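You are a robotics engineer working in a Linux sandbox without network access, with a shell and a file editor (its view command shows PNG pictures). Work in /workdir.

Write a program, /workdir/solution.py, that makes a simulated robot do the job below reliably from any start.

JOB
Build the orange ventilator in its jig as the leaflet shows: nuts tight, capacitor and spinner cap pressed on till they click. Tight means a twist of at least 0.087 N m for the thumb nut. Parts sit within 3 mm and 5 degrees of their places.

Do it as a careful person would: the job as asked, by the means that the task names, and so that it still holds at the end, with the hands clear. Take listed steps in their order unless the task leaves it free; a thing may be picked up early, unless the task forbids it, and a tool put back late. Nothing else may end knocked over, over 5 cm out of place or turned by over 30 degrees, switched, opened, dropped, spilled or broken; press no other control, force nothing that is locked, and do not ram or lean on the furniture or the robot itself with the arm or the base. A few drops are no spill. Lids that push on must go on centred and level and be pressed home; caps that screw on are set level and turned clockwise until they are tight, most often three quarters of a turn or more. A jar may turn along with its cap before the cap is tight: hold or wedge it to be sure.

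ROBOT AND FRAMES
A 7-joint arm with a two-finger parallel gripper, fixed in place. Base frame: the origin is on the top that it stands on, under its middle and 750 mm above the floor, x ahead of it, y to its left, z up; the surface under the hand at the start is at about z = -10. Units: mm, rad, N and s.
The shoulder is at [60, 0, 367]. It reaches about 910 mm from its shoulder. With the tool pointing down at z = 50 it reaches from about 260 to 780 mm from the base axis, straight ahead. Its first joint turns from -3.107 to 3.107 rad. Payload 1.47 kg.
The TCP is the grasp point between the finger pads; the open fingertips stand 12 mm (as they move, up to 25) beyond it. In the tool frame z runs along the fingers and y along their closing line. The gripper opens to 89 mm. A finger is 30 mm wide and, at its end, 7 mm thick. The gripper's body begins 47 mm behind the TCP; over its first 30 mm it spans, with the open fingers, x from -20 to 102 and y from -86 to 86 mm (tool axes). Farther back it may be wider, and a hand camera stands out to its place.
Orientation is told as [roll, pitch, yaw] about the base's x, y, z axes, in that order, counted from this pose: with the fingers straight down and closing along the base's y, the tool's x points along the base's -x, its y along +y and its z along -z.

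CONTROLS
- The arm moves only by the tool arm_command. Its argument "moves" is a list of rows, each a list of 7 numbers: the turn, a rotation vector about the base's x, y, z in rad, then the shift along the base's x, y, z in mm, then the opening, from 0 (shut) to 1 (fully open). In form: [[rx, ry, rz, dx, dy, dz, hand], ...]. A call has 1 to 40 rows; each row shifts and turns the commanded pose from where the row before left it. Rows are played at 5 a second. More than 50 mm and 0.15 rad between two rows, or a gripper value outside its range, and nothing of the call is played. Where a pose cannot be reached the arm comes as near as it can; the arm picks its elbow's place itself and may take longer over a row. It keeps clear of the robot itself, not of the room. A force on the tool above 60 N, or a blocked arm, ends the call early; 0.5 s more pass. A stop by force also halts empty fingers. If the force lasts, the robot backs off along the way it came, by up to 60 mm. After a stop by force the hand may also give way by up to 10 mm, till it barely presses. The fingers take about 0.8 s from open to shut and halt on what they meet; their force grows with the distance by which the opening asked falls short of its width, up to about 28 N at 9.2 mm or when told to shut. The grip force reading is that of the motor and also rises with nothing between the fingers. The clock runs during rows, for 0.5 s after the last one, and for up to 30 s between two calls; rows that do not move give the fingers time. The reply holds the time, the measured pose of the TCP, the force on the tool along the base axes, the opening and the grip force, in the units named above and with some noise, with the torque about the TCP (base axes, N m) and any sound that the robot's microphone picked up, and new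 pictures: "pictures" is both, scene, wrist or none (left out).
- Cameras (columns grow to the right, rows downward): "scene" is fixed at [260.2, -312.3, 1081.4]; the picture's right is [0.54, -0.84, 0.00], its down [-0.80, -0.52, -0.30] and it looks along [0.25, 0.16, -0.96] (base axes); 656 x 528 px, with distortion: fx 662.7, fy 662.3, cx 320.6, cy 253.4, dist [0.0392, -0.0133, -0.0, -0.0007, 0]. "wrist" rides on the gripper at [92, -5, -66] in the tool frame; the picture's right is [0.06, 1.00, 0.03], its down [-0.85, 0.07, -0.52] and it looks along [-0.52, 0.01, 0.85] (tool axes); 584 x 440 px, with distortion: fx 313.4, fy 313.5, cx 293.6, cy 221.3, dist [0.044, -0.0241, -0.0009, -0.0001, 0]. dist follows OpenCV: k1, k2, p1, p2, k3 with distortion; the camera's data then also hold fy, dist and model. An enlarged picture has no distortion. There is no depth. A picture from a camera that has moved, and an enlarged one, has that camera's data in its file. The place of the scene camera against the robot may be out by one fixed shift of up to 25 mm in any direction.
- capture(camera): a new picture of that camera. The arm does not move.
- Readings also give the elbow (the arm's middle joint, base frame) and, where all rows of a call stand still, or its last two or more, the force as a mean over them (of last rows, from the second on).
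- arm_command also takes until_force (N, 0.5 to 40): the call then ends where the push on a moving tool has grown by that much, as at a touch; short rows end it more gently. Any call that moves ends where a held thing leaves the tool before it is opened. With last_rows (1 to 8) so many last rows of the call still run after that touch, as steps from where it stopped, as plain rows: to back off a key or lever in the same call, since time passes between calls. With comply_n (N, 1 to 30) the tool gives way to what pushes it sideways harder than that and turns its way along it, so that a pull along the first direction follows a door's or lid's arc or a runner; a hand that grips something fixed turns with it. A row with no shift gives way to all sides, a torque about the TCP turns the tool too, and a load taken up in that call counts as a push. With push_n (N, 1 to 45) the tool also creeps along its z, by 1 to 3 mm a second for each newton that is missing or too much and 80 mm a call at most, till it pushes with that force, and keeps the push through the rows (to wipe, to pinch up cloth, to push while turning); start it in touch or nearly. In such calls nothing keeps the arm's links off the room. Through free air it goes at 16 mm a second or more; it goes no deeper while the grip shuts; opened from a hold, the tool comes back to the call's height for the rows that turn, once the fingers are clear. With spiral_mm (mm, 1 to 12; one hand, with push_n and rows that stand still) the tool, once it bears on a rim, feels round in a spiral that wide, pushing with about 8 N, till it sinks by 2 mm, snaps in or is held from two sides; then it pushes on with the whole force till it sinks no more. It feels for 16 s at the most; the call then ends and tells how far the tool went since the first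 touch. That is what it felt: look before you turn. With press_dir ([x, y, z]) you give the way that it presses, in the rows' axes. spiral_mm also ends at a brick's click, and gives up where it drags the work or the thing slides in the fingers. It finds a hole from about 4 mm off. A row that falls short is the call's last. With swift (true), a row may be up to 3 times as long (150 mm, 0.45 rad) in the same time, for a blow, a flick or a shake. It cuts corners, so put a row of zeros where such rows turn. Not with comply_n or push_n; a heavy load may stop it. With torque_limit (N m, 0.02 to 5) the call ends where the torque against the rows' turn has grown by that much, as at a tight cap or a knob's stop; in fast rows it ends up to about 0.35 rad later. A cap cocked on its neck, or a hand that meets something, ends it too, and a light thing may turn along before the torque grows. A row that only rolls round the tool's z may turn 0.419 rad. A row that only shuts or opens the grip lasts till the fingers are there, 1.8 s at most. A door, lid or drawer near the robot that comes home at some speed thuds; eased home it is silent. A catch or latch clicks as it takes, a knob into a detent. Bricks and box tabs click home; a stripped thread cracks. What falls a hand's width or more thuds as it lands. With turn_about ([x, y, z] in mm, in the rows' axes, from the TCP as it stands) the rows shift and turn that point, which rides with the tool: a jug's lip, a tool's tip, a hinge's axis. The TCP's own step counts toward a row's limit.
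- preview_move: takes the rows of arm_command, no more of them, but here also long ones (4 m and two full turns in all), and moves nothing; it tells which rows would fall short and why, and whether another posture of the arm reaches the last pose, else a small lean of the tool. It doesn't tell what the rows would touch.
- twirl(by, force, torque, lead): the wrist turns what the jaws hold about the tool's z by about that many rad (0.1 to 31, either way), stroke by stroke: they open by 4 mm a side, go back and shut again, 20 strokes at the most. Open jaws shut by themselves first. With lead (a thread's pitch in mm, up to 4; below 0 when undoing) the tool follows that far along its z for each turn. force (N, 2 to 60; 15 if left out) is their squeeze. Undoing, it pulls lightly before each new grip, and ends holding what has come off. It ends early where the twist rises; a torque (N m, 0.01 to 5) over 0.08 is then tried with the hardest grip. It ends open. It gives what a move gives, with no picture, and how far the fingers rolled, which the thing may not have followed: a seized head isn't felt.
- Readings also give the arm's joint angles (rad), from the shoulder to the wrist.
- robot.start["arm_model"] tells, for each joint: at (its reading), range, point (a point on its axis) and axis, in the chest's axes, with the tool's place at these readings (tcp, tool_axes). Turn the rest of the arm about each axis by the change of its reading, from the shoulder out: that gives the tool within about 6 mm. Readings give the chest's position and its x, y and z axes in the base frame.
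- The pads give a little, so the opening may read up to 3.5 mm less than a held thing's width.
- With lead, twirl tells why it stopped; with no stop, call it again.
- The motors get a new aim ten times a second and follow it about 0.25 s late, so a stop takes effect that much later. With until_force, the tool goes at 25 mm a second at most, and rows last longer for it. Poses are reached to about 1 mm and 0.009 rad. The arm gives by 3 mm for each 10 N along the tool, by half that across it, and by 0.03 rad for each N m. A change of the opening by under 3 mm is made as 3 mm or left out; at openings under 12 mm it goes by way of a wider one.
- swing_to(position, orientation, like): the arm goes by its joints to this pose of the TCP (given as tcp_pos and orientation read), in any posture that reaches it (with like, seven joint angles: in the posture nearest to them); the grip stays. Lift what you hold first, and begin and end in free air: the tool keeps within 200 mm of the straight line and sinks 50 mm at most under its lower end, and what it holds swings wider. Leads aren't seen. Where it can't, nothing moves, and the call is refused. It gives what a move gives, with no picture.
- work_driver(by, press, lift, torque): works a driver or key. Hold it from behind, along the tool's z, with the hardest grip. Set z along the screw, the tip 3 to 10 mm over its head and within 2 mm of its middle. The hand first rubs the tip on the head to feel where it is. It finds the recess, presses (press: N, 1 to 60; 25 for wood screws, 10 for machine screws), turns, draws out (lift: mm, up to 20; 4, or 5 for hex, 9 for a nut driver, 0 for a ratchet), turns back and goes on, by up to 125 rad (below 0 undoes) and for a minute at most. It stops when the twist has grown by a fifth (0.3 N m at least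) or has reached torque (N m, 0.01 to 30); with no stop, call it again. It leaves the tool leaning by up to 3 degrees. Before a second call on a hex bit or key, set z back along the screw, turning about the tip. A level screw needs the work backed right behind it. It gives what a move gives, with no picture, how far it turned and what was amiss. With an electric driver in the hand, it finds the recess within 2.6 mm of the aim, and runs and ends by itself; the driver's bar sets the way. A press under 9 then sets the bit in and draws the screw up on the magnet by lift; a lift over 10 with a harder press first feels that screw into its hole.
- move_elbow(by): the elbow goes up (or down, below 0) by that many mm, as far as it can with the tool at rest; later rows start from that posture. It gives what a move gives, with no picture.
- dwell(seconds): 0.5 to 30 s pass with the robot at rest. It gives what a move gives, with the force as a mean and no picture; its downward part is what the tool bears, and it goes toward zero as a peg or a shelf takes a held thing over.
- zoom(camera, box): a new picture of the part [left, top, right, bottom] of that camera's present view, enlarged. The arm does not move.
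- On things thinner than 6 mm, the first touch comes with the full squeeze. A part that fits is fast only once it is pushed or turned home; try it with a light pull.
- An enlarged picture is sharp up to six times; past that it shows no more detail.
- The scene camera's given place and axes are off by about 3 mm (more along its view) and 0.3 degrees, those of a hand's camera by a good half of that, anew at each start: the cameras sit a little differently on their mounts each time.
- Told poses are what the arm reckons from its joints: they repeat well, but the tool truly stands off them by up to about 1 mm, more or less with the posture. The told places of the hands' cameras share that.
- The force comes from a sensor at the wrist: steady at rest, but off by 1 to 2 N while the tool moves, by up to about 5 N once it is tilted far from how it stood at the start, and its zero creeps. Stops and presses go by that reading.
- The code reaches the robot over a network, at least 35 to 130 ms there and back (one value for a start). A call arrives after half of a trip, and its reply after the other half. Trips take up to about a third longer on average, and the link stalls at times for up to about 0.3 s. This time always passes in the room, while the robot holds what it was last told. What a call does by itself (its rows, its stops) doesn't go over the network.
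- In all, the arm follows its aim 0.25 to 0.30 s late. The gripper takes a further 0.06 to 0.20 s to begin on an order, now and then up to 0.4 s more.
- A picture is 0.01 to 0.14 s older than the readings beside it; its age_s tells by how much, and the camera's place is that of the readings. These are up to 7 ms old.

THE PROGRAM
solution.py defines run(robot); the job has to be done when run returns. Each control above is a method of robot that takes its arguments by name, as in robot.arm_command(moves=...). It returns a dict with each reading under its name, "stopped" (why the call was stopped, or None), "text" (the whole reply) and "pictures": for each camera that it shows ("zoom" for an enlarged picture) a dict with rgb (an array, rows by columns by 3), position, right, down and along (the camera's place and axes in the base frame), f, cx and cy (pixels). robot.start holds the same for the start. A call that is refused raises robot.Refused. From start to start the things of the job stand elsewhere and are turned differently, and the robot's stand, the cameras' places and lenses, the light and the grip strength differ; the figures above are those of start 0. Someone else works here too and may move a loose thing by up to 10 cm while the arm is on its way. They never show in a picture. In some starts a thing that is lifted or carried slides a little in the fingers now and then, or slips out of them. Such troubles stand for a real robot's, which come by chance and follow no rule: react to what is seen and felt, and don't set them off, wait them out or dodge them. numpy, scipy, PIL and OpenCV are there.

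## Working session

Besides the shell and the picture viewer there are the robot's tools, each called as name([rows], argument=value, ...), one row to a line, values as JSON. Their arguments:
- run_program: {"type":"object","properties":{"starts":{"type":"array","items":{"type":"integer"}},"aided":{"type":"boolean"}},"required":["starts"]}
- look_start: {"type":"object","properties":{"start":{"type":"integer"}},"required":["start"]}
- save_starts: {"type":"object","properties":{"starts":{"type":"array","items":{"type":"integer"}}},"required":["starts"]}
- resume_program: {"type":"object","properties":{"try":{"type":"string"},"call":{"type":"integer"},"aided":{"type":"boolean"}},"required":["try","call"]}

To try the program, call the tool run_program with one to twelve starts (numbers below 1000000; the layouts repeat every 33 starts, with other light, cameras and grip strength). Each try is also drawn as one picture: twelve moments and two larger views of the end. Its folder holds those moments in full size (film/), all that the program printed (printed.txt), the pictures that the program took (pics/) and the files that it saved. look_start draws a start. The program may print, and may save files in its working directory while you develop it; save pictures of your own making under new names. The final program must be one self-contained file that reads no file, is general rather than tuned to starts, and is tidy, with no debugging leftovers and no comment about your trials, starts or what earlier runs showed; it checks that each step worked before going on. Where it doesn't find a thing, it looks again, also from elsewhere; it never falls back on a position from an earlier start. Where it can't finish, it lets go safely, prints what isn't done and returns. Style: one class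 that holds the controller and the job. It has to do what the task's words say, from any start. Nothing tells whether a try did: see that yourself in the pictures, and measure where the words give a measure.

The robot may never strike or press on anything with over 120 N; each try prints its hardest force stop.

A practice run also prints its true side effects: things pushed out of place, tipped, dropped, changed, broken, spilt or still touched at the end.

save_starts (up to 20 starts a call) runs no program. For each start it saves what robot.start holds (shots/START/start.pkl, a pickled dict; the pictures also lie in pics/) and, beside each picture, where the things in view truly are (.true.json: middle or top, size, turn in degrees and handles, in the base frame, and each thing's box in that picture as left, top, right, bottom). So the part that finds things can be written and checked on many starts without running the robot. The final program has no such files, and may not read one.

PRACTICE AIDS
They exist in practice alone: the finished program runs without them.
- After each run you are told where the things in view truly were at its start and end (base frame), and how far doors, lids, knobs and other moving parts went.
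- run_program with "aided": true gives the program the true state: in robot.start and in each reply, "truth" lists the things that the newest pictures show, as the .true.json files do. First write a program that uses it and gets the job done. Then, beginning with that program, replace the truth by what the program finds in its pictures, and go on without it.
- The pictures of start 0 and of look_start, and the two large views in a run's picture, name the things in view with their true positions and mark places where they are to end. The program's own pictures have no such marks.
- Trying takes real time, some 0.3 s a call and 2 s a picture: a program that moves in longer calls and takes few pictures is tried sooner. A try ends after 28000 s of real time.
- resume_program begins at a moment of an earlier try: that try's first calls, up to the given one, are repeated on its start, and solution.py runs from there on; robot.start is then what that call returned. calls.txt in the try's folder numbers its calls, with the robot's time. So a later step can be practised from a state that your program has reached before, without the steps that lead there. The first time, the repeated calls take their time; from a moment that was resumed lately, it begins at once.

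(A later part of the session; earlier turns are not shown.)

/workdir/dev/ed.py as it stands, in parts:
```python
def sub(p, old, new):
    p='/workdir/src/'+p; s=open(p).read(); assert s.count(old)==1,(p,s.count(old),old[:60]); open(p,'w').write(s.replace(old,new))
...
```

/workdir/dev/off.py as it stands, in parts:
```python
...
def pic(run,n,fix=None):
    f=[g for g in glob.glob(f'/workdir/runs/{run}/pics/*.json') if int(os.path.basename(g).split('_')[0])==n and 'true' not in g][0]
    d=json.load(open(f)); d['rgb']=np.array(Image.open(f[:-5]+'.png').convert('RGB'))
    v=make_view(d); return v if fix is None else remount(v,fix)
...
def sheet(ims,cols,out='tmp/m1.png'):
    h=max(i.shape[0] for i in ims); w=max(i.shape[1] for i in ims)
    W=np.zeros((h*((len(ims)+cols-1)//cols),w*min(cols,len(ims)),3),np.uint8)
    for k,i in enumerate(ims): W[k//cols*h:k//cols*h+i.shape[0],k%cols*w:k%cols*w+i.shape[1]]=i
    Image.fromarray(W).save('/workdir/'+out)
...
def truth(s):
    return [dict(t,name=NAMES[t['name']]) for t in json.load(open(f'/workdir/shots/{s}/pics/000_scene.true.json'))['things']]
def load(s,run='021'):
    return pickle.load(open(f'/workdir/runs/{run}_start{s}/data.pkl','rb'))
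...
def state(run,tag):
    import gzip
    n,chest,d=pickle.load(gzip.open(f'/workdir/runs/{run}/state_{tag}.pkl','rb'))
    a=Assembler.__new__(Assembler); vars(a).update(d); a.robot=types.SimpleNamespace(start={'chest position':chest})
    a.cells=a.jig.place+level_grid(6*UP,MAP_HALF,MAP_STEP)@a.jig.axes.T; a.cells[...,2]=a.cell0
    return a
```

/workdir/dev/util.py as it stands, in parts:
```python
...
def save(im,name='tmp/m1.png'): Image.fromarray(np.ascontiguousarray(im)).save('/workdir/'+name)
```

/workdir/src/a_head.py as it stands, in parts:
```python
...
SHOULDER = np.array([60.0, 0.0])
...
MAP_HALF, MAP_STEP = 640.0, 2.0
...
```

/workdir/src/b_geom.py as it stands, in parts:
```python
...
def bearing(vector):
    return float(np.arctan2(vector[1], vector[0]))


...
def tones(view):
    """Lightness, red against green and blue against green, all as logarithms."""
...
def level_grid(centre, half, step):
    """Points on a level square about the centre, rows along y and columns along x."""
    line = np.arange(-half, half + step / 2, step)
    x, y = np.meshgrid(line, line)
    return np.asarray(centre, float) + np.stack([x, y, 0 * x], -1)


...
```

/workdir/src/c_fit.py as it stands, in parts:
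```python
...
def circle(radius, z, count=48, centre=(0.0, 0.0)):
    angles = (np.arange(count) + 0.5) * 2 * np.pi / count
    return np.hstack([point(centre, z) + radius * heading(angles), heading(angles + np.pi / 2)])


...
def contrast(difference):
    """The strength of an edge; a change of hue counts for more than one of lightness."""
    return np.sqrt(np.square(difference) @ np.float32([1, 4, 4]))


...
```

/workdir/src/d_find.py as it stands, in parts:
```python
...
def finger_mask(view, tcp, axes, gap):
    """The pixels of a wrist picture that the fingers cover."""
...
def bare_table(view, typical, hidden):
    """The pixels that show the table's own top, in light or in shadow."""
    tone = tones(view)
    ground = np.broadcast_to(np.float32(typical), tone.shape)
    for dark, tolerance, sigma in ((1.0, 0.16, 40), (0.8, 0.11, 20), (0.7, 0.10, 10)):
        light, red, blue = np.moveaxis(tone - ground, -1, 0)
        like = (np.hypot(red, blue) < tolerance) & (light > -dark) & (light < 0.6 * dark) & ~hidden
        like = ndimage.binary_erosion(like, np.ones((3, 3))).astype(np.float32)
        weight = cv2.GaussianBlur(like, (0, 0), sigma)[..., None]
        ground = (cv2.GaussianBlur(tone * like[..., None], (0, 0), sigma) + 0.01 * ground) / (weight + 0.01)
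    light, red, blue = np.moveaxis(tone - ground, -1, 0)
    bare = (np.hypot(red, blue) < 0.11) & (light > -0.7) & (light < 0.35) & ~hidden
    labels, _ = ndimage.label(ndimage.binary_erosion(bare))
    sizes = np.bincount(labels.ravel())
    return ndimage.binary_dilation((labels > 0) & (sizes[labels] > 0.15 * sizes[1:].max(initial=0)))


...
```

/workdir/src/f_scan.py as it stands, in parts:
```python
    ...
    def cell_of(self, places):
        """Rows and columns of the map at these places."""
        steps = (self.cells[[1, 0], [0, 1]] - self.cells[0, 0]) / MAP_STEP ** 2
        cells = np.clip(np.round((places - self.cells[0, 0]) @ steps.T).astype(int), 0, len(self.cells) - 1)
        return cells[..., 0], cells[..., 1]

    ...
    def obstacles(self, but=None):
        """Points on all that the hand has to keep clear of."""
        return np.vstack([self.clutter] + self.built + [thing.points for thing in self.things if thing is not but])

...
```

```bash
cd /workdir && cat dev/harness.py dev/t1.py dev/lg.sh dev/ed.py dev/mont.py dev/off.py; ls runs/032_start8 runs/032_start8/film | head -80; df -h /workdir | tail -1; nproc
```

```text
# ================= dev harness
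import pickle, traceback, os, re, sys
np.set_printoptions(precision=2, suppress=True, linewidth=200)
LOG = open('log.txt', 'w')
def log(*a):
    print(*a, file=LOG, flush=True)
CUR = []
TRUTH = {}
NAMES = {'bronze bush': 'bush', 'wound stator': 'stator', 'motor rotor': 'rotor', 'nylon spacer': 'spacer', 'front shell': 'front shell', 'black grommet': 'grommet', 'fan impeller': 'impeller', 'thumb nut': 'nut', 'run capacitor': 'capacitor', 'spinner cap': 'cap'}
_note = Assembler.note
def note(self, reply):
    CUR[:] = [self]; return _note(self, reply)
Assembler.note = note
def err(r):
    if not CUR: return ''
    a = CUR[0]; ax = Rotation.from_euler('xyz', r['orientation']).as_matrix() @ TOOL_DOWN
    return f" e{(r['tcp_pos'] - a.aim).round(1).tolist()} r{(turn_vector(ax @ a.aim_axes.T) * 1e3).round().astype(int).tolist()}".replace(', ', ',')
class Counting:
    def __init__(s, robot, n=0, chest=None):
        s._r, s.n, s.start, s.Refused = robot, n, robot.start, robot.Refused
    def __getattr__(s, name):
        f = getattr(s._r, name)
        def call(**k):
            s.n += 1
            try:
                r = f(**k)
            except s._r.Refused as e:
                log(f'#{s.n} {name} REFUSED', str(e)[:200]); raise
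            if name in ('zoom', 'capture'): TRUTH['last'] = r.get('truth')
            else:
                extra = [l for l in r['text'].split('\n') if not re.match(r'(time|tcp_pos|orientation|wrist_force|ft_torque|finger_gap|grip_force|joint angles|elbow|chest|joints allow|mean force|truth)', l)]
                o = {a: b for a, b in k.items() if a not in ('moves', 'position', 'orientation', 'like', 'press_dir')}
                log(f"#{s.n} t{r['time']:.0f} {name[:5]}{len(k.get('moves', []))} {o or ''} p{r['tcp_pos']}{err(r)} F{r['wrist_force']} gap{r['finger_gap']} gf{r['grip_force']} q3={r['joint angles'][2]:.1f}", ' | '.join(extra)[:400])
            return r
        return call
_fit = fit
FITS = [0]
def snap(rgb, w=420):
    FITS[0] += 1
    cv2.imwrite(f'f{FITS[0]:03d}.jpg', cv2.resize(rgb, (w, rgb.shape[0] * w // rgb.shape[1]), interpolation=cv2.INTER_AREA)[..., ::-1]); return FITS[0]
def fit(views, outline, pose, *a, **k):
    r = _fit(views, outline, pose, *a, **k)
    who = sys._getframe(1).f_code.co_name
    if who == 'recognise': return r
    im = views[0].rgb.copy()
    for u, v in drawn(views[0], outline, r)[1]:
        cv2.circle(im, (int(u * 16), int(v * 16)), 20, (255, 0, 255), -1, cv2.LINE_AA, 4)
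    n = snap(im); t = ''
    name = [k for k, v in KINDS.items() if v.outline is outline]
    try:
        c = placed(r, KINDS[name[0]].height / 2 * UP); L = TRUTH['last']; L = L['things'] if isinstance(L, dict) else L
        x = min([x for x in L if NAMES.get(x['name']) == name[0]], key=lambda x: np.linalg.norm(x['centre'] - c))
        t = f"true-est {(x['centre'] - c).round(1)} tilt {x['tilt']} foot {x['foot_top_z'][0]}"
    except Exception: pass
    log(f'  f{n} {who} {name[0] if name else ""} m{r.match:.2f} at {r.place} moved {r.place - pose.place} turn {np.degrees(turn_vector(r.axes @ pose.axes.T)).round(1)} s{r.scale:.3f} {t}')
    return r
def traced(name, after=None, before=None):
    f = getattr(Assembler, name)
    def g(self, *a, **k):
        if before: log(before(self, *a, **k))
        r = f(self, *a, **k)
        if after: log(after(self, r, *a, **k))
        return r
    setattr(Assembler, name, g)
def things_text(a):
    return ' '.join(f"{t.name}({t.points.mean(0)[0]:.0f},{t.points.mean(0)[1]:.0f}{',p%.0f' % np.degrees(pitch_of(t.pose.axes)) if t.name and abs(pitch_of(t.pose.axes)) > .3 else ''})" for t in a.things)
traced('identify', lambda a, r, m, size, t: f"  id size {size:.0f} at {m[:2]} -> {r.name} {r.pose.match if r.name else 0:.2f}")
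traced('survey', lambda a, r: '  things ' + things_text(a))
traced('take', lambda a, w, t: f"  took {t.name} off {np.degrees(wrap(w.offset)):.0f} lean {w.lean:.2f} tips {w.tips:.1f} pitch {w.pitch} gap {a.gap} held {a.held.place}")
traced('put', lambda a, r, s: f"  put {s.name} foot {a.foot_height():.1f} (home {s.home}) aside {(a.held_pose().place - a.seated(s, 0).place)[:2]}")
traced('feel_table', lambda a, r: f"  table {a.table:.2f} scale {a.scale:.3f} fix {a.mount_fix}")
traced('do', before=lambda a, s: f"== STEP {[k for k, x in enumerate(STEPS) if x is s][0]} {s.name}")
_T = Trouble.__init__
def _Ti(self, text, final=False):
    log('  !! TROUBLE', text); _T(self, text, final)
Trouble.__init__ = _Ti
def lean_views(x):
    if isinstance(x, SimpleNamespace) and hasattr(x, 'tones'): x.tones = None; x.edges = {}
    elif isinstance(x, dict): [lean_views(v) for v in x.values()]
    elif isinstance(x, (list, tuple)): [lean_views(v) for v in x]
    return x
def save_state(a, tag):
    d = {k: v for k, v in vars(a).items() if k not in ('robot', 'reply', 'cells') and not callable(v)}
    d['clutter'] = np.float32(d['clutter']); d['cell0'] = None if a.cells is None else a.cells[0, 0, 2]
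    import gzip; pickle.dump((a.robot.n, a.robot.start['chest position'], lean_views(d)), gzip.open(f'state_{tag}.pkl', 'wb'))
    log(f'== state {tag} at call {a.robot.n}')
def load_state(robot, path):
    import gzip; n, chest, d = pickle.load(gzip.open(path, 'rb'))
    a = Assembler.__new__(Assembler); vars(a).update(d)
    a.robot = Counting(robot, n); a.reply = robot.start; CUR[:] = [a]
    a.cells = a.jig.place + level_grid(6 * UP, MAP_HALF, MAP_STEP) @ a.jig.axes.T; a.cells[..., 2] = a.cell0
    return a
def guarded(f):
    def run(robot):
        try:
            f(robot)
        except Exception:
            log(traceback.format_exc()); print(traceback.format_exc()[-500:])
    return run
def peek(a, z=60, side=2, half=75):
    a.opening = 89; a.look_at(a.jig.place + z * UP, 230, bearing(a.jig.place[:2] - SHOULDER) + side); v = a.close_up(a.jig.place + z * UP, half)
    log('  peek f%d' % snap(v.rgb, 600)); return v
def prepare(robot):
    a = Assembler(Counting(robot)); a.attempt(a.find_jig); a.attempt(a.survey); a.attempt(a.feel_table); save_state(a, 0); return a
def seen_seated(a, step):
    part = KINDS[step.name]
    if step.name in ('impeller', 'front shell'): return
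    pose = a.seated(step, step.home - step.travel, 0)
    fit([a.view_of(part.outline, pose, 8)], part.outline, pose, freedom(across=0.5, up=3))
def steps(a, which):
    for k in which:
        a.attempt(a.do, STEPS[k]); seen_seated(a, STEPS[k]); save_state(a, k + 1)
@guarded
def run(robot):
    a = prepare(robot)
    steps(a, range(0, 12)); peek(a)
    steps(a, [15]); peek(a, 110)
    steps(a, [16]); peek(a, 110); a.withdraw()
#!/bin/bash
# compact log: lg.sh RUN WIDTH FROM TO
sed -e 's/stops so far: [0-9]*, the hardest at [0-9]* N[ |]*//' runs/$1/log.txt | grep -vE "^#[0-9]+ t[0-9]+ (arm_c[0-9]+|swing0) +(\{'until_force': 4.0\} )?p.* F\[-?[01]\.[0-9], -?[01]\.[0-9], -?[0-9]\.[0-9]\] gap[0-9.]+ gf[0-9.-]+ q3=[-0-9.]+ *$" | sed -n "/${3:-.}/,/${4:-NEVER}/p" | sed -e 's/the force on the tool changed by as much as was asked.*lies[^|]*/F/' -e "s/{'until_force': /{uf/" -e 's/  */ /g' -e 's/ turn \[ *-\?0\. -\?0\. -\?0\. *\]//' -e 's/ at \[[^]]*\]//' -e 's/, /,/g' -e 's/ r\[[^]]*\]//' -e 's/ gf[-0-9.]*//' -e 's/ s[01]\.[0-9]*//' -e 's/true-est/T/' -e 's/ tilt 0//' -e 's/ foot -\?[0-9.]*$//' -e 's/ moved//' -e 's/stopped in row/st/' -e 's/arm_c/c/' -e 's/ q3=-\?0\.[0-3]//' -e 's/^ //' | cut -c1-${2:-200}
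def sub(p, old, new):
    p='/workdir/src/'+p; s=open(p).read(); assert s.count(old)==1,(p,s.count(old),old[:60]); open(p,'w').write(s.replace(old,new))
def between(p, a, b, new):
    p='/workdir/src/'+p; s=open(p).read(); i=s.index(a); j=s.index(b,i+1) if b else len(s); open(p,'w').write(s[:i]+new+s[j:])
import sys,glob
from PIL import Image, ImageDraw
def mont(fs,out,cols=3,w=None):
    ims=[Image.open(f).convert('RGB') for f in fs]
    if w: ims=[im.resize((w,int(im.height*w/im.width)),Image.LANCZOS) for im in ims]
    cw=max(i.width for i in ims); ch=max(i.height for i in ims)
    W=Image.new('RGB',(cw*min(cols,len(ims)),ch*((len(ims)+cols-1)//cols)))
    for i,(im,f) in enumerate(zip(ims,fs)):
        ImageDraw.Draw(im).text((3,3),f.split('/')[-1][:-4],fill=(255,255,0))
        W.paste(im,((i%cols)*cw,(i//cols)*ch))
    W.save(out)
if __name__=='__main__':
    mont(sys.argv[3:],'tmp/m1.png',int(sys.argv[1]),int(sys.argv[2]) or None)
import sys,pickle,glob,os,types,numpy as np
src=''.join(open(f).read() for f in sorted(glob.glob('/workdir/src/*.py')))
exec(src)
np.set_printoptions(precision=2, suppress=True, linewidth=160)
def fake(s):
    st=pickle.load(open(f'/workdir/shots/{s}/start.pkl','rb'))
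    return Assembler(types.SimpleNamespace(start=st))
import json
from PIL import Image
from scipy.optimize import least_squares
def pic(run,n,fix=None):
    f=[g for g in glob.glob(f'/workdir/runs/{run}/pics/*.json') if int(os.path.basename(g).split('_')[0])==n and 'true' not in g][0]
    d=json.load(open(f)); d['rgb']=np.array(Image.open(f[:-5]+'.png').convert('RGB'))
    v=make_view(d); return v if fix is None else remount(v,fix)
def overlay(v,ol,p,w=None):
    im=v.rgb.copy()
    for u,t in drawn(v,ol,p)[1]: cv2.circle(im,(int(u*16),int(t*16)),16,(255,0,255),-1,cv2.LINE_AA,4)
    return im if w is None else cv2.resize(im,(w,im.shape[0]*w//im.shape[1]),interpolation=cv2.INTER_AREA)
def sheet(ims,cols,out='tmp/m1.png'):
    h=max(i.shape[0] for i in ims); w=max(i.shape[1] for i in ims)
    W=np.zeros((h*((len(ims)+cols-1)//cols),w*min(cols,len(ims)),3),np.uint8)
    for k,i in enumerate(ims): W[k//cols*h:k//cols*h+i.shape[0],k%cols*w:k%cols*w+i.shape[1]]=i
    Image.fromarray(W).save('/workdir/'+out)
def dims(views,make,d0,poses,sig=1.5,reaches=(14,10,7,5,3,2,2),yaw=False):
    d0=np.array(d0,float); n=len(d0); x=np.zeros(n+3*len(views))
    def st(x,i): return make(*(d0+x[:n])),shifted(poses[i],np.r_[x[n+3*i:n+3*i+2],0,0,0,x[n+3*i+2]*.02*yaw,0])
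    for reach in reaches:
        M=[]
        for i,v in enumerate(views):
            ol,p=st(x,i); eye=(v.eye-p.place)@p.axes/p.scale
            e=ol(eye); px=project(v,placed(p,e[:,:3])); al=project(v,placed(p,e[:,:3]+.05*e[:,3:]))-px; nr=unit(al[:,::-1]*[1,-1]+1e-12)
            off,ok=edge_offsets(v,px,nr,reach); ok&=in_frame(v,px,2); M.append((eye,px+off[:,None]*nr,nr,ok))
        def res(x):
            R=[x/sig*.3]
            for i,(v,(eye,seen,nr,ok)) in enumerate(zip(views,M)):
                ol,p=st(x,i); e=ol(eye)
                R.append(((project(v,placed(p,e[:,:3]))-seen)*nr).sum(1)[ok] if len(e)==len(seen) else np.full(ok.sum(),50.))
            return np.concatenate(R)
        x=least_squares(res,x,loss='cauchy',f_scale=max(.6,reach/5),diff_step=None,x_scale=1).x
    print('dims',d0+x[:n],'shifts',x[n:].round(1),'inliers',(np.abs(res(x))<1.2).mean().round(2))
    return [overlay(v,*st(x,i),380) for i,v in enumerate(views)]
def joint(items,d0,pose,sig,mount=(2,2,2,.003,.003,.003),reaches=(12,9,7,5,3,2,2),zsig=0):
    d0=np.array(d0,float); n=len(d0); sg=np.r_[sig,2,2,zsig,.02,mount]; x=np.zeros(len(sg))
    def st(x):
        y=x*sg; return d0+y[:n],shifted(pose,np.r_[y[n:n+3],0,0,y[n+3],0]),y[n+4:]
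    for reach in reaches:
        M=[]; d,p,fx=st(x)
        for v,make in items:
            tones(v); w=remount(v,fx); eye=(w.eye-p.place)@p.axes/p.scale
            e=make(d)(eye); px=project(w,placed(p,e[:,:3])); al=project(w,placed(p,e[:,:3]+.05*e[:,3:]))-px; nr=unit(al[:,::-1]*[1,-1]+1e-12)
            k=max(1,v.focal[0]/np.linalg.norm(v.eye-p.place-60*UP)/5)
            off,ok=edge_offsets(w,px,nr,reach*k); ok&=in_frame(w,px,2); M.append((eye,px+off[:,None]*nr,nr,ok,k))
        def res(x):
            d,p,fx=st(x)
            return np.concatenate([x]+[((project(remount(v,fx),placed(p,make(d)(eye)[:,:3]))-seen)*nr).sum(1)[ok]/k for (v,make),(eye,seen,nr,ok,k) in zip(items,M)])
        x=least_squares(res,x,loss='cauchy',f_scale=max(.6,reach/5)).x
    d,p,fx=st(x); print('dims',d,'place',p.place,'fix',fx[:3],fx[3:]*1e3,'inl',(np.abs(res(x))<1.2).mean().round(2))
    return [overlay(remount(v,fx),make(d),p,380) for v,make in items]
NAMES = {'bronze bush': 'bush', 'wound stator': 'stator', 'motor rotor': 'rotor', 'nylon spacer': 'spacer', 'front shell': 'front shell', 'black grommet': 'grommet', 'fan impeller': 'impeller', 'thumb nut': 'nut', 'run capacitor': 'capacitor', 'spinner cap': 'cap'}
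def truth(s):
    return [dict(t,name=NAMES[t['name']]) for t in json.load(open(f'/workdir/shots/{s}/pics/000_scene.true.json'))['things']]
def load(s,run='021'):
    return pickle.load(open(f'/workdir/runs/{run}_start{s}/data.pkl','rb'))
def patch(v,place,half,n=64):
    c=project(v,place); k=half*v.focal[0]/((place-v.eye)@v.axes[:,2])
    M=np.float32([[n/2/k,0,n/2-c[0]*n/2/k],[0,n/2/k,n/2-c[1]*n/2/k]])
    return cv2.warpAffine(cv2.GaussianBlur(v.rgb,(0,0),max(.3,k/n*.8)),M,(n,n))
def state(run,tag):
    import gzip
    n,chest,d=pickle.load(gzip.open(f'/workdir/runs/{run}/state_{tag}.pkl','rb'))
    a=Assembler.__new__(Assembler); vars(a).update(d); a.robot=types.SimpleNamespace(start={'chest position':chest})
    a.cells=a.jig.place+level_grid(6*UP,MAP_HALF,MAP_STEP)@a.jig.axes.T; a.cells[...,2]=a.cell0
    return a
runs/032_start8:
calls.txt
f001.jpg
f002.jpg
f003.jpg
f004.jpg
f005.jpg
f006.jpg
f007.jpg
f008.jpg
f009.jpg
f010.jpg
f011.jpg
f012.jpg
f013.jpg
f014.jpg
f015.jpg
f016.jpg
f017.jpg
f018.jpg
f019.jpg
f020.jpg
f021.jpg
f022.jpg
f023.jpg
f024.jpg
f025.jpg
f026.jpg
f027.jpg
f028.jpg
f029.jpg
f030.jpg
f031.jpg
f032.jpg
f033.jpg
f034.jpg
f035.jpg
f036.jpg
f037.jpg
f038.jpg
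f039.jpg
f040.jpg
f041.jpg
f042.jpg
f043.jpg
f044.jpg
f045.jpg
f046.jpg
f047.jpg
f048.jpg
f049.jpg
f050.jpg
f051.jpg
f052.jpg
f053.jpg
f054.jpg
f055.jpg
f056.jpg
f057.jpg
f058.jpg
f059.jpg
f060.jpg
f061.jpg
f062.jpg
f063.jpg
f064.jpg
f065.jpg
f066.jpg
f067.jpg
f068.jpg
f069.jpg
f070.jpg
f071.jpg
f072.jpg
f073.jpg
f074.jpg
f075.jpg
f076.jpg
f077.jpg
f078.jpg
/dev/vda        252G  2.0G   80G   3% /
2
```

```bash
cd /workdir && ls runs/032_start8 | grep -v '^f[0-9]' ; ls runs/032_start8/film; grep -n "^#20[3-9]\|^#21[0-6]" runs/032_start8/log.txt | cut -c1-260; ls shots shots/8/pics start0/pics
```

```text
calls.txt
film
film.png
log.txt
pics
printed.txt
solution.py
state_0.pkl
state_1.pkl
state_10.pkl
state_11.pkl
state_12.pkl
state_16.pkl
state_17.pkl
state_2.pkl
state_3.pkl
state_4.pkl
state_5.pkl
state_6.pkl
state_7.pkl
state_8.pkl
state_9.pkl
00_0s.png
01_39s.png
02_74s.png
03_100s.png
04_144s.png
05_208s.png
06_286s.png
07_404s.png
08_559s.png
09_654s.png
10_849s.png
11_970s.png
216:#203 t281 arm_c4  p[180.3, 430.3, 42.1] e[-0.1,-0.4,0.5] r[-2,0,-1] F[-0.4, -0.3, -4.1] gap42.4 gf27.3 q3=0.0 
219:#205 t282 arm_c2  p[181.2, 430.6, 36.3] e[0.9,0.3,0.4] r[1,3,-3] F[0.2, -0.3, -3.8] gap42.4 gf27.9 q3=0.0 
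220:#206 t284 arm_c8 {'until_force': 2.5} p[179.6, 430.7, 23.8] e[-0.7,0.4,4.9] r[1,3,-1] F[-0.2, 0.0, -2.6] gap42.4 gf28.2 q3=0.0 stopped in row 8: the force on the tool changed by as much as was asked; the commanded pose now lies on the row's line, as far al
221:#207 t286 arm_c1  p[179.6, 430.6, 23.7] e[0.0,-0.1,-0.1] r[1,3,-1] F[-0.1, -0.2, 0.2] gap50.9 gf0.1 q3=0.0 
222:#208 t287 arm_c3  p[179.4, 430.1, 48.3] e[-0.2,-0.5,-0.4] r[1,3,-1] F[-0.1, -0.2, -0.1] gap50.9 gf0.1 q3=0.0 
223:#209 t289 arm_c3  p[179.1, 429.7, 154.4] e[-0.3,-0.4,0.2] r[2,2,-1] F[-0.2, -0.2, 0.2] gap50.9 gf0.0 q3=0.1 
224:#210 t295 arm_c40  p[194.0, 581.8, 157.0] e[57.0,119.3,1.9] r[-184,679,1736] F[-0.1, -1.6, -0.6] gap50.9 gf0.2 q3=0.2 stops so far: 1, the hardest at 120 N | stopped in row 23: the force on the tool passed its limit at 120 N (the readings are from after th
226:#211 t296 arm_c4  p[194.1, 581.6, 187.9] e[0.1,-0.2,0.9] r[-1,-7,-1] F[-0.6, -1.6, -0.6] gap50.9 gf0.0 q3=0.3 stops so far: 1, the hardest at 120 N
227:#212 t298 swing0  p[193.7, 581.9, 188.7] e[-0.4,0.3,0.8] r[4,-1,2] F[-0.5, -0.2, 0.0] gap50.9 gf0.0 q3=0.0 stops so far: 1, the hardest at 120 N
229:#213 t299 arm_c5  p[178.8, 380.9, 246.3] e[-0.6,-0.7,-1.3] r[0,0,-1] F[-0.4, -0.1, 0.2] gap88.8 gf0.0 q3=-0.0 stops so far: 1, the hardest at 120 N
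230:#214 t300 arm_c2  p[180.5, 381.5, 248.3] e[1.1,-0.1,0.7] r[-2,1,1] F[-0.2, -0.1, 0.1] gap88.8 gf0.1 q3=-0.0 stops so far: 1, the hardest at 120 N
shots:
0
1
10
11
12
13
14
15
16
17
18
19
2
3
4
5
6
7
8
9

shots/8/pics:
000_scene.json
000_scene.png
000_scene.true.json
000_wrist.json
000_wrist.png
000_wrist.true.json

start0/pics:
000_scene.json
000_scene.png
000_wrist.json
000_wrist.png
```

View /workdir/shots/8/pics/000_scene.png

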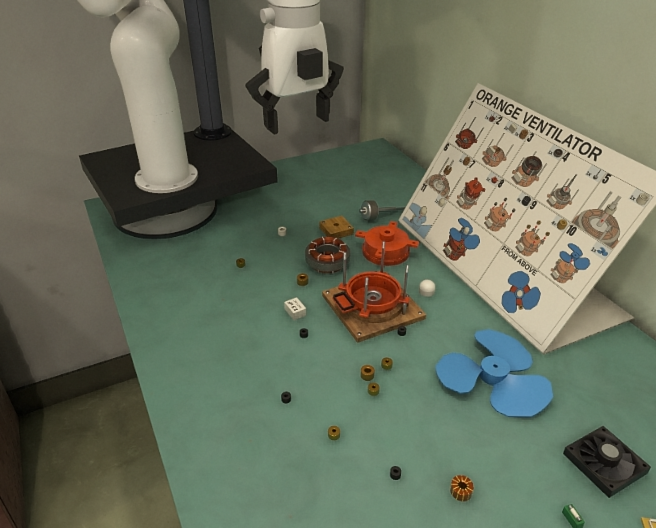

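```bash
cd /workdir && python3 - <<'E'
import sys; sys.path.insert(0,'dev')
from PIL import Image, ImageDraw
ims=[Image.open(f'shots/{s}/pics/000_scene.png').convert('RGB').resize((394,317)) for s in range(20)]
W=Image.new('RGB',(394*5,317*4))
for i,im in enumerate(ims):
    ImageDraw.Draw(im).text((3,3),str(i),fill=(255,255,0)); W.paste(im,(i%5*394,i//5*317))
W.save('tmp/m1.png')
E
sed -n '195,235p' runs/032_start8/log.txt | grep -v "^#" | cut -c1-200
```

```text
  f27 seen_seated stator m0.63 at [517.69 208.7   20.66] moved [ 0.58  0.29 -1.18] turn [0. 0. 0.] s1.043 true-est [-0.7 -0.7  1.6] tilt 0 foot 22.0
== state 3 at call 186
== STEP 3 rotor
  f28 measure rotor m0.71 at [266.74 350.53  20.82] moved [-0.15 -0.04  0.  ] turn [ 0.   0.  -0.3] s1.033 true-est [-1.1 -1.2 -0. ] tilt 102 foot -30.0
  f29 take rotor m0.73 at [266.92 350.76  20.82] moved [0.18 0.23 0.  ] turn [-0.  0. -0.] s1.033 true-est [-0.3 -1.3 -0. ] tilt 102 foot -30.0
  took rotor off -90 lean 0.00 tips 7.0 pitch 1.7807963267948965 gap 42.4 held [-22.15   0.1    3.08]
  f30 check_load rotor m0.72 at [198.45 417.69  38.81] moved [ 0.16  0.33 -0.23] turn [-0.1 -0.2 -0. ] s1.033 true-est [ 0.9 -1.   0.3] tilt 102 foot -12.0
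  f31 check_load rotor m0.71 at [198.47 417.68  38.7 ] moved [ 0.19  0.31 -0.34] turn [-0.1 -0.1 -0. ] s1.032 true-est [ 0.8 -1.   0.3] tilt 102 foot -12.0
  !! TROUBLE the arm did not get where it was sent
== STEP 3 rotor
  id size 25 at [-100.5   455.48] -> None 0.00
  f32 measure rotor m0.65 at [198.17 417.33  20.54] moved [-0.24 -0.44  0.  ] turn [-0.  -0.  -0.1] s1.039 true-est [ 0.5 -0.9  0.3] tilt 102 foot -30.0
```

View /workdir/tmp/m1.png

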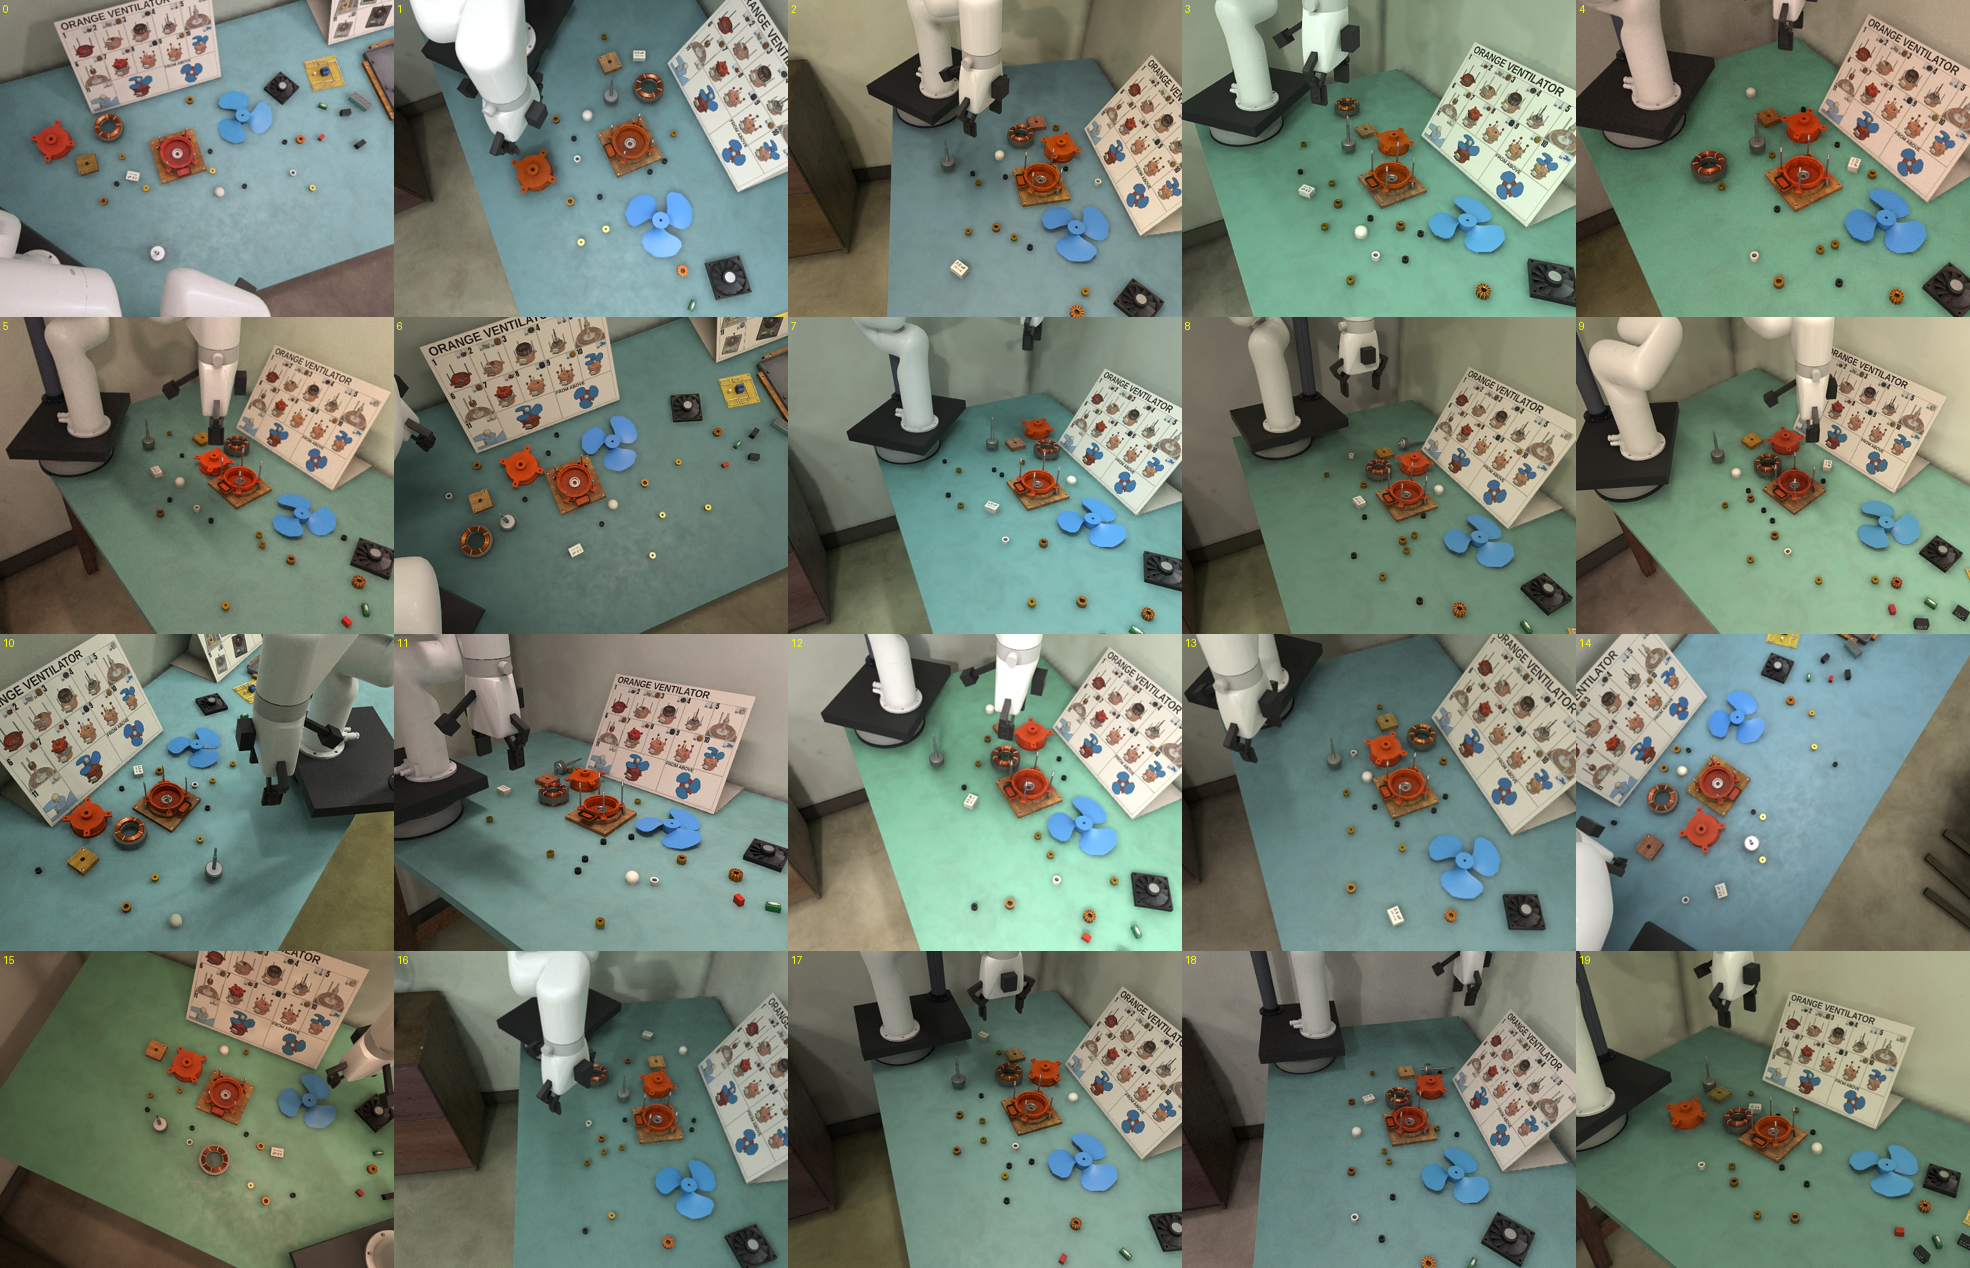

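```bash
cd /workdir && cat >> dev/off.py <<'E'
def mapimg(a,marks=(),k=0.7):
    g=level_grid([300,0,0],750,1/k)[::-1]; c=a.cell_of(g)
    inside=(np.abs((g-a.cells[len(a.cells)//2,len(a.cells)//2])@a.jig.axes)[...,:2]<MAP_HALF).all(-1)
    im=np.where(a.bare[c],200,np.where(a.seen[c],90,30))*inside; im=np.dstack([im]*3).astype(np.uint8)
    px=lambda p:(int((p[0]+450)*k),int((750-p[1])*k))
    for p in sorted(a.obstacles().tolist(),key=lambda p:p[2]):
        h=np.clip((p[2]-a.table)/280,0,1); cv2.circle(im,px(p),0,(int(255*h),int(160*(1-h)),int(255*(1-h))),-1)
    for p in marks: cv2.circle(im,px(p),5,(255,255,0),2)
    cv2.circle(im,px(SHOULDER),4,(0,255,0),-1)
    return im
E
python3 - <<'E'
exec(open('/workdir/dev/off.py').read())
a=state('032_start8',3); b=state('032_start0',3)
sheet([mapimg(a,[(194,582),(180,430)],.6),mapimg(b,k=.6)],2)
E
grep -n "^ *21[0-1]\|^ *209" runs/032_start8/calls.txt | cut -c1-200; python3 -c "
import pickle;s=pickle.load(open('/workdir/shots/8/start.pkl','rb'));print(s['arm_model']); print(s['chest position'])"
```

```text
209:209 288.6 s arm_command
210:210 294.8 s arm_command
211:211 296.3 s arm_command
{'at': [1.00025, -0.5236, -0.45047, 2.56424, -0.24993, 1.07006, -2.41501], 'range': [[-3.05433, 3.05433], [-2.02458, 2.05949], [-3.05433, 3.05433], [-0.05236, 3.15905], [-3.05433, 3.05433], [-1.65806, 3.10669], [-3.05433, 3.05433]], 'point': [[60.0, 0.0, 0.0], [60.0, 0.0, 0.0], [-19.1, -123.3, 253.8], [22.2, -101.2, 277.4], [286.6, 107.8, 178.9], [286.6, 107.8, 178.9], [343.5, 158.3, 81.9]], 'axis': [[0.0, 0.0, 1.0], [-0.8416, 0.5401, 0.0], [-0.2701, -0.4208, 0.866], [-0.554, 0.8035, 0.2177], [0.6561, 0.5824, -0.4799], [-0.6635, 0.7481, 0.0008], [-0.0004, 0.0007, -1.0]], 'slides': [False, False, False, False, False, False, False], 'tcp':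 [343.4, 158.4, -67.9], 'tool_axes': [[-1.0, 0.0011, 0.0004], [0.0011, 1.0, 0.0007], [-0.0004, 0.0007, -1.0]]}
[-0.0, 0.0, 367.1]
```

View /workdir/tmp/m1.png

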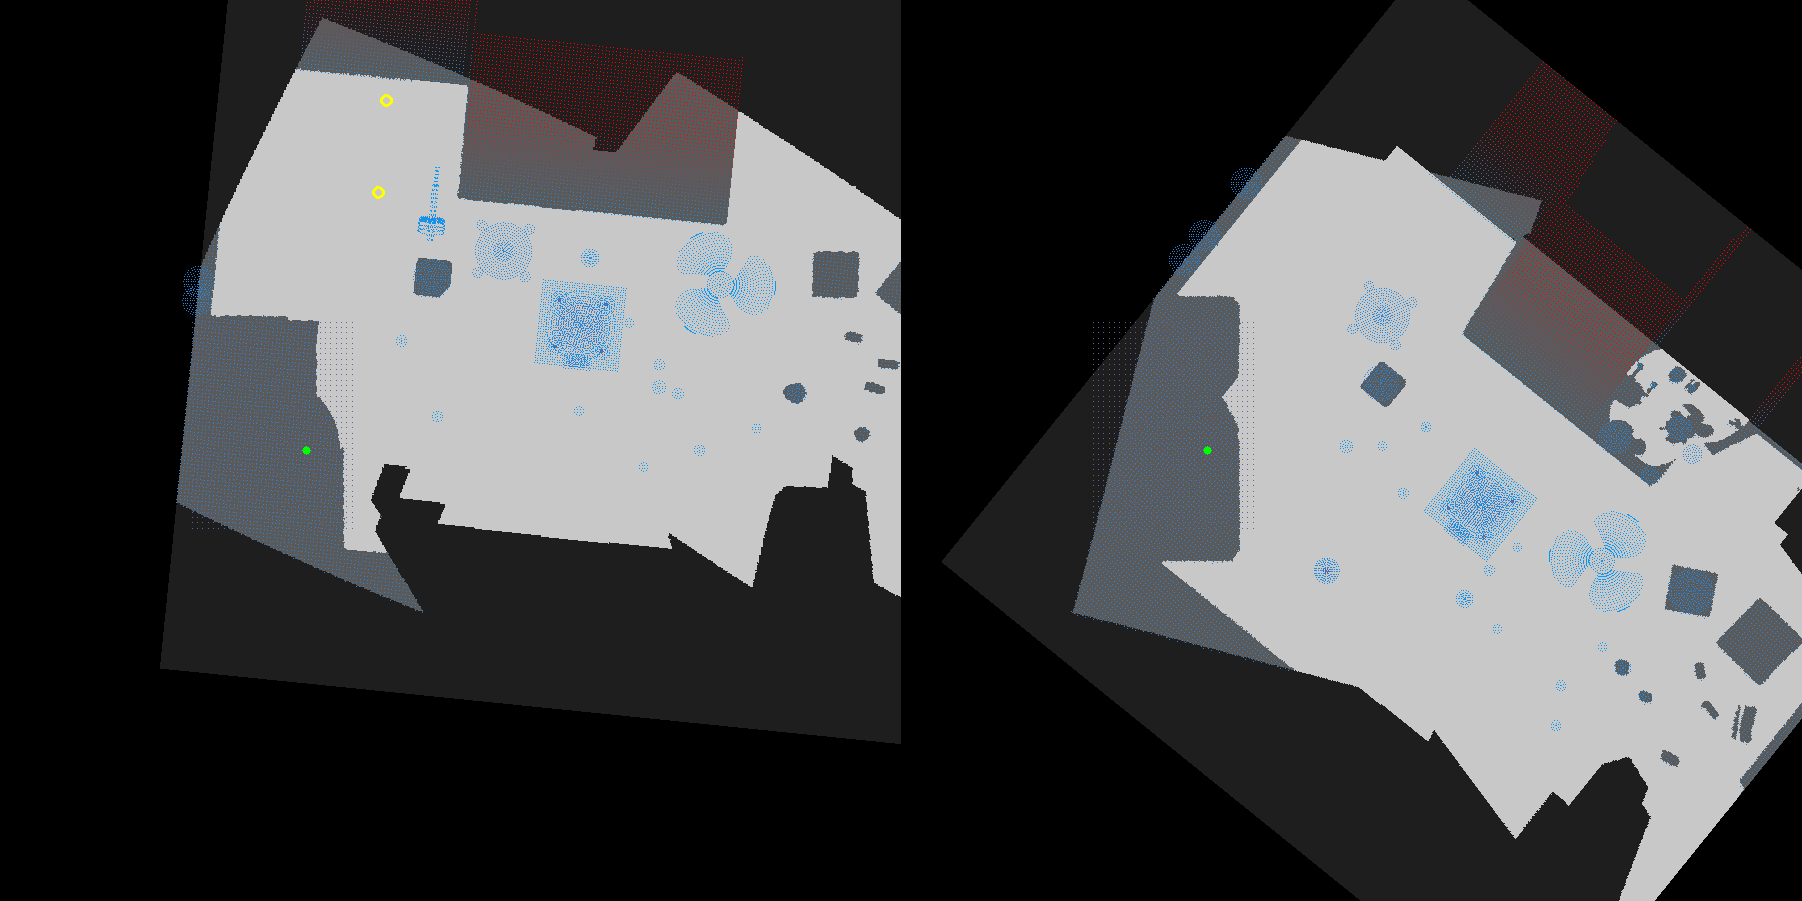

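```bash
cd /workdir && python3 - <<'E'
exec(open('/workdir/dev/off.py').read())
a=state('032_start0',0)
ims=[]
for f in sorted(glob.glob('runs/032_start0/pics/*wrist.json'))[2:9]:
    n=int(os.path.basename(f).split('_')[0]); v=pic('032_start0',n)
    ax=v.axes@a.lens_axes.T; tcp=v.eye-ax@a.lens_place
    h=finger_mask(v,tcp,ax,89); b=bare_table(v,a.table_tone,h)
    im=v.rgb.copy(); im[~b]=im[~b]//2+np.uint8([100,0,0]); cv2.putText(im,str(n),(5,20),0,.7,(255,255,0),2); ims.append(cv2.resize(im,None,fx=.75,fy=.75))
sheet(ims,4)
for s in range(20):
    T=truth(s); az=[np.degrees(bearing(np.array(t['centre'][:2])-SHOULDER)) for t in T]
    print(s,len(T),round(min(az)),round(max(az)),end=' | ')
E
```

```text
0 16 -45 37 | 1 16 -54 43 | 2 16 -47 21 | 3 16 -41 45 | 4 16 -44 24 | 5 16 -52 30 | 6 16 -50 23 | 7 16 -47 34 | 8 16 -3 63 | 9 16 -50 12 | 10 16 -22 44 | 11 16 -94 -14 | 12 16 -52 9 | 13 16 -47 20 | 14 16 0 64 | 15 16 0 46 | 16 16 -44 50 | 17 16 7 90 | 18 16 -88 -27 | 19 16 -2 67 | 
```

View /workdir/tmp/m1.png

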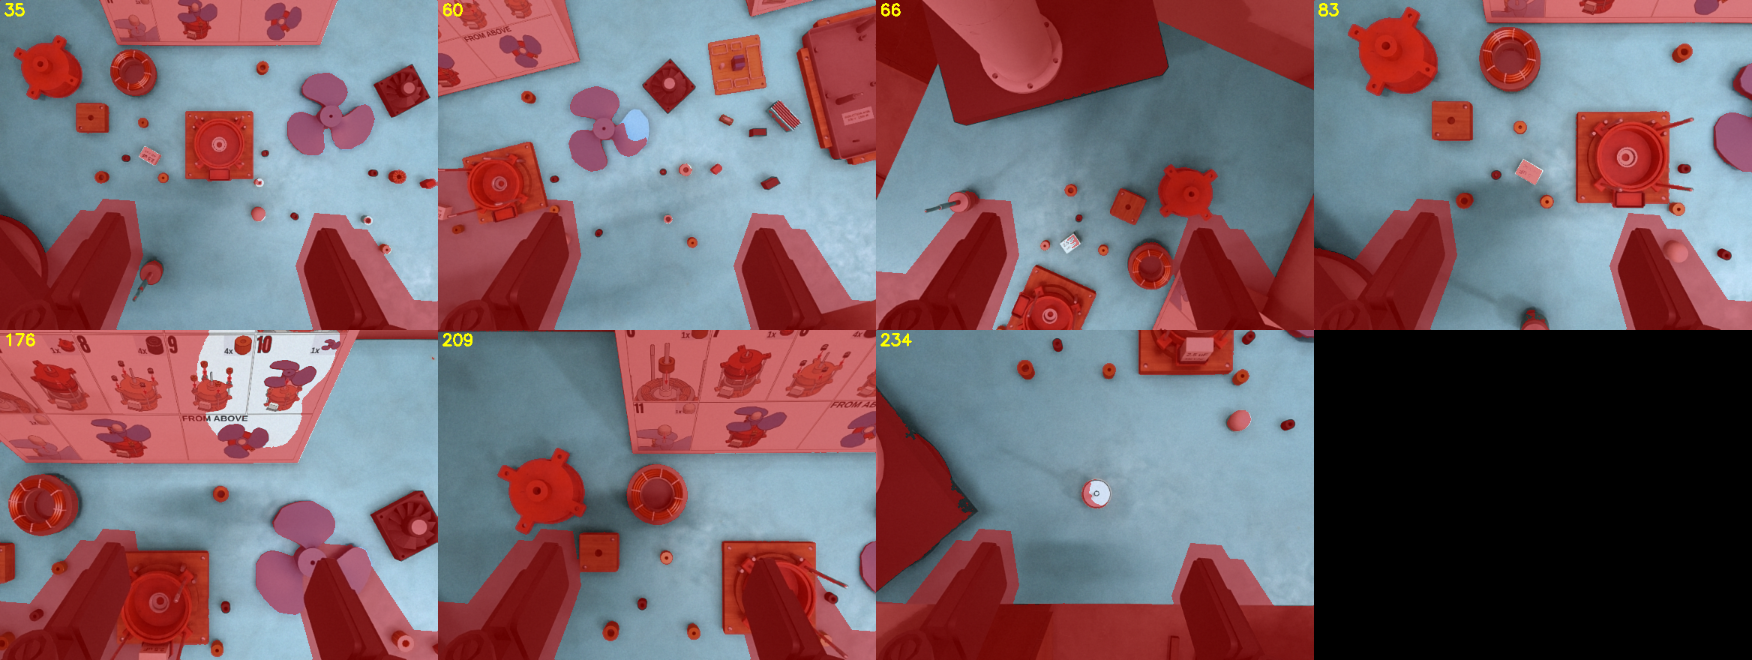

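```bash
cd /workdir && python3 - <<'E'
exec(open('/workdir/dev/ed.py').read())
sub('d_find.py','''    labels, _ = ndimage.label(ndimage.binary_erosion(bare))
    sizes = np.bincount(labels.ravel())
    return ndimage.binary_dilation((labels > 0) & (sizes[labels] > 0.15 * sizes[1:].max(initial=0)))
''','''    steep = contrast(np.hypot(*np.gradient(tone, axis=(0, 1))))
    labels, _ = ndimage.label(ndimage.binary_erosion(bare & (steep < 0.02 + 2 * np.median(steep))))
    sizes = np.bincount(labels.ravel())
    return ndimage.binary_dilation((labels > 0) & (sizes[labels] > 0.15 * sizes[1:].max(initial=0)), iterations=3, mask=bare)
''')
exec(open('/workdir/dev/off.py').read())
ims=[]
for run,sel in (('032_start0',(2,3,4,6,8,12)),('032_start8',(1,2,3,4,6,7))):
  a=state(run,0); fs=sorted(glob.glob(f'runs/{run}/pics/*wrist.json'))
  for k in sel:
    n=int(os.path.basename(fs[k]).split('_')[0]); v=pic(run,n)
    ax=v.axes@a.lens_axes.T; tcp=v.eye-ax@a.lens_place
    h=finger_mask(v,tcp,ax,89); b=bare_table(v,a.table_tone,h)
    print(n,np.median(contrast(np.hypot(*np.gradient(tones(v), axis=(0, 1))))).round(4),end='; ')
    im=v.rgb.copy(); im[~b]=im[~b]//2+np.uint8([100,0,0]); cv2.putText(im,str(n),(5,20),0,.7,(255,255,0),2); ims.append(cv2.resize(im,None,fx=.75,fy=.75))
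sheet(ims,4)
E
```

```text
35 0.0157; 60 0.0152; 66 0.021; 176 0.0174; 234 0.016; 339 0.0138; 6 0.0133; 33 0.0127; 54 0.0127; 60 0.0172; 146 0.0129; 172 0.0146; 
```

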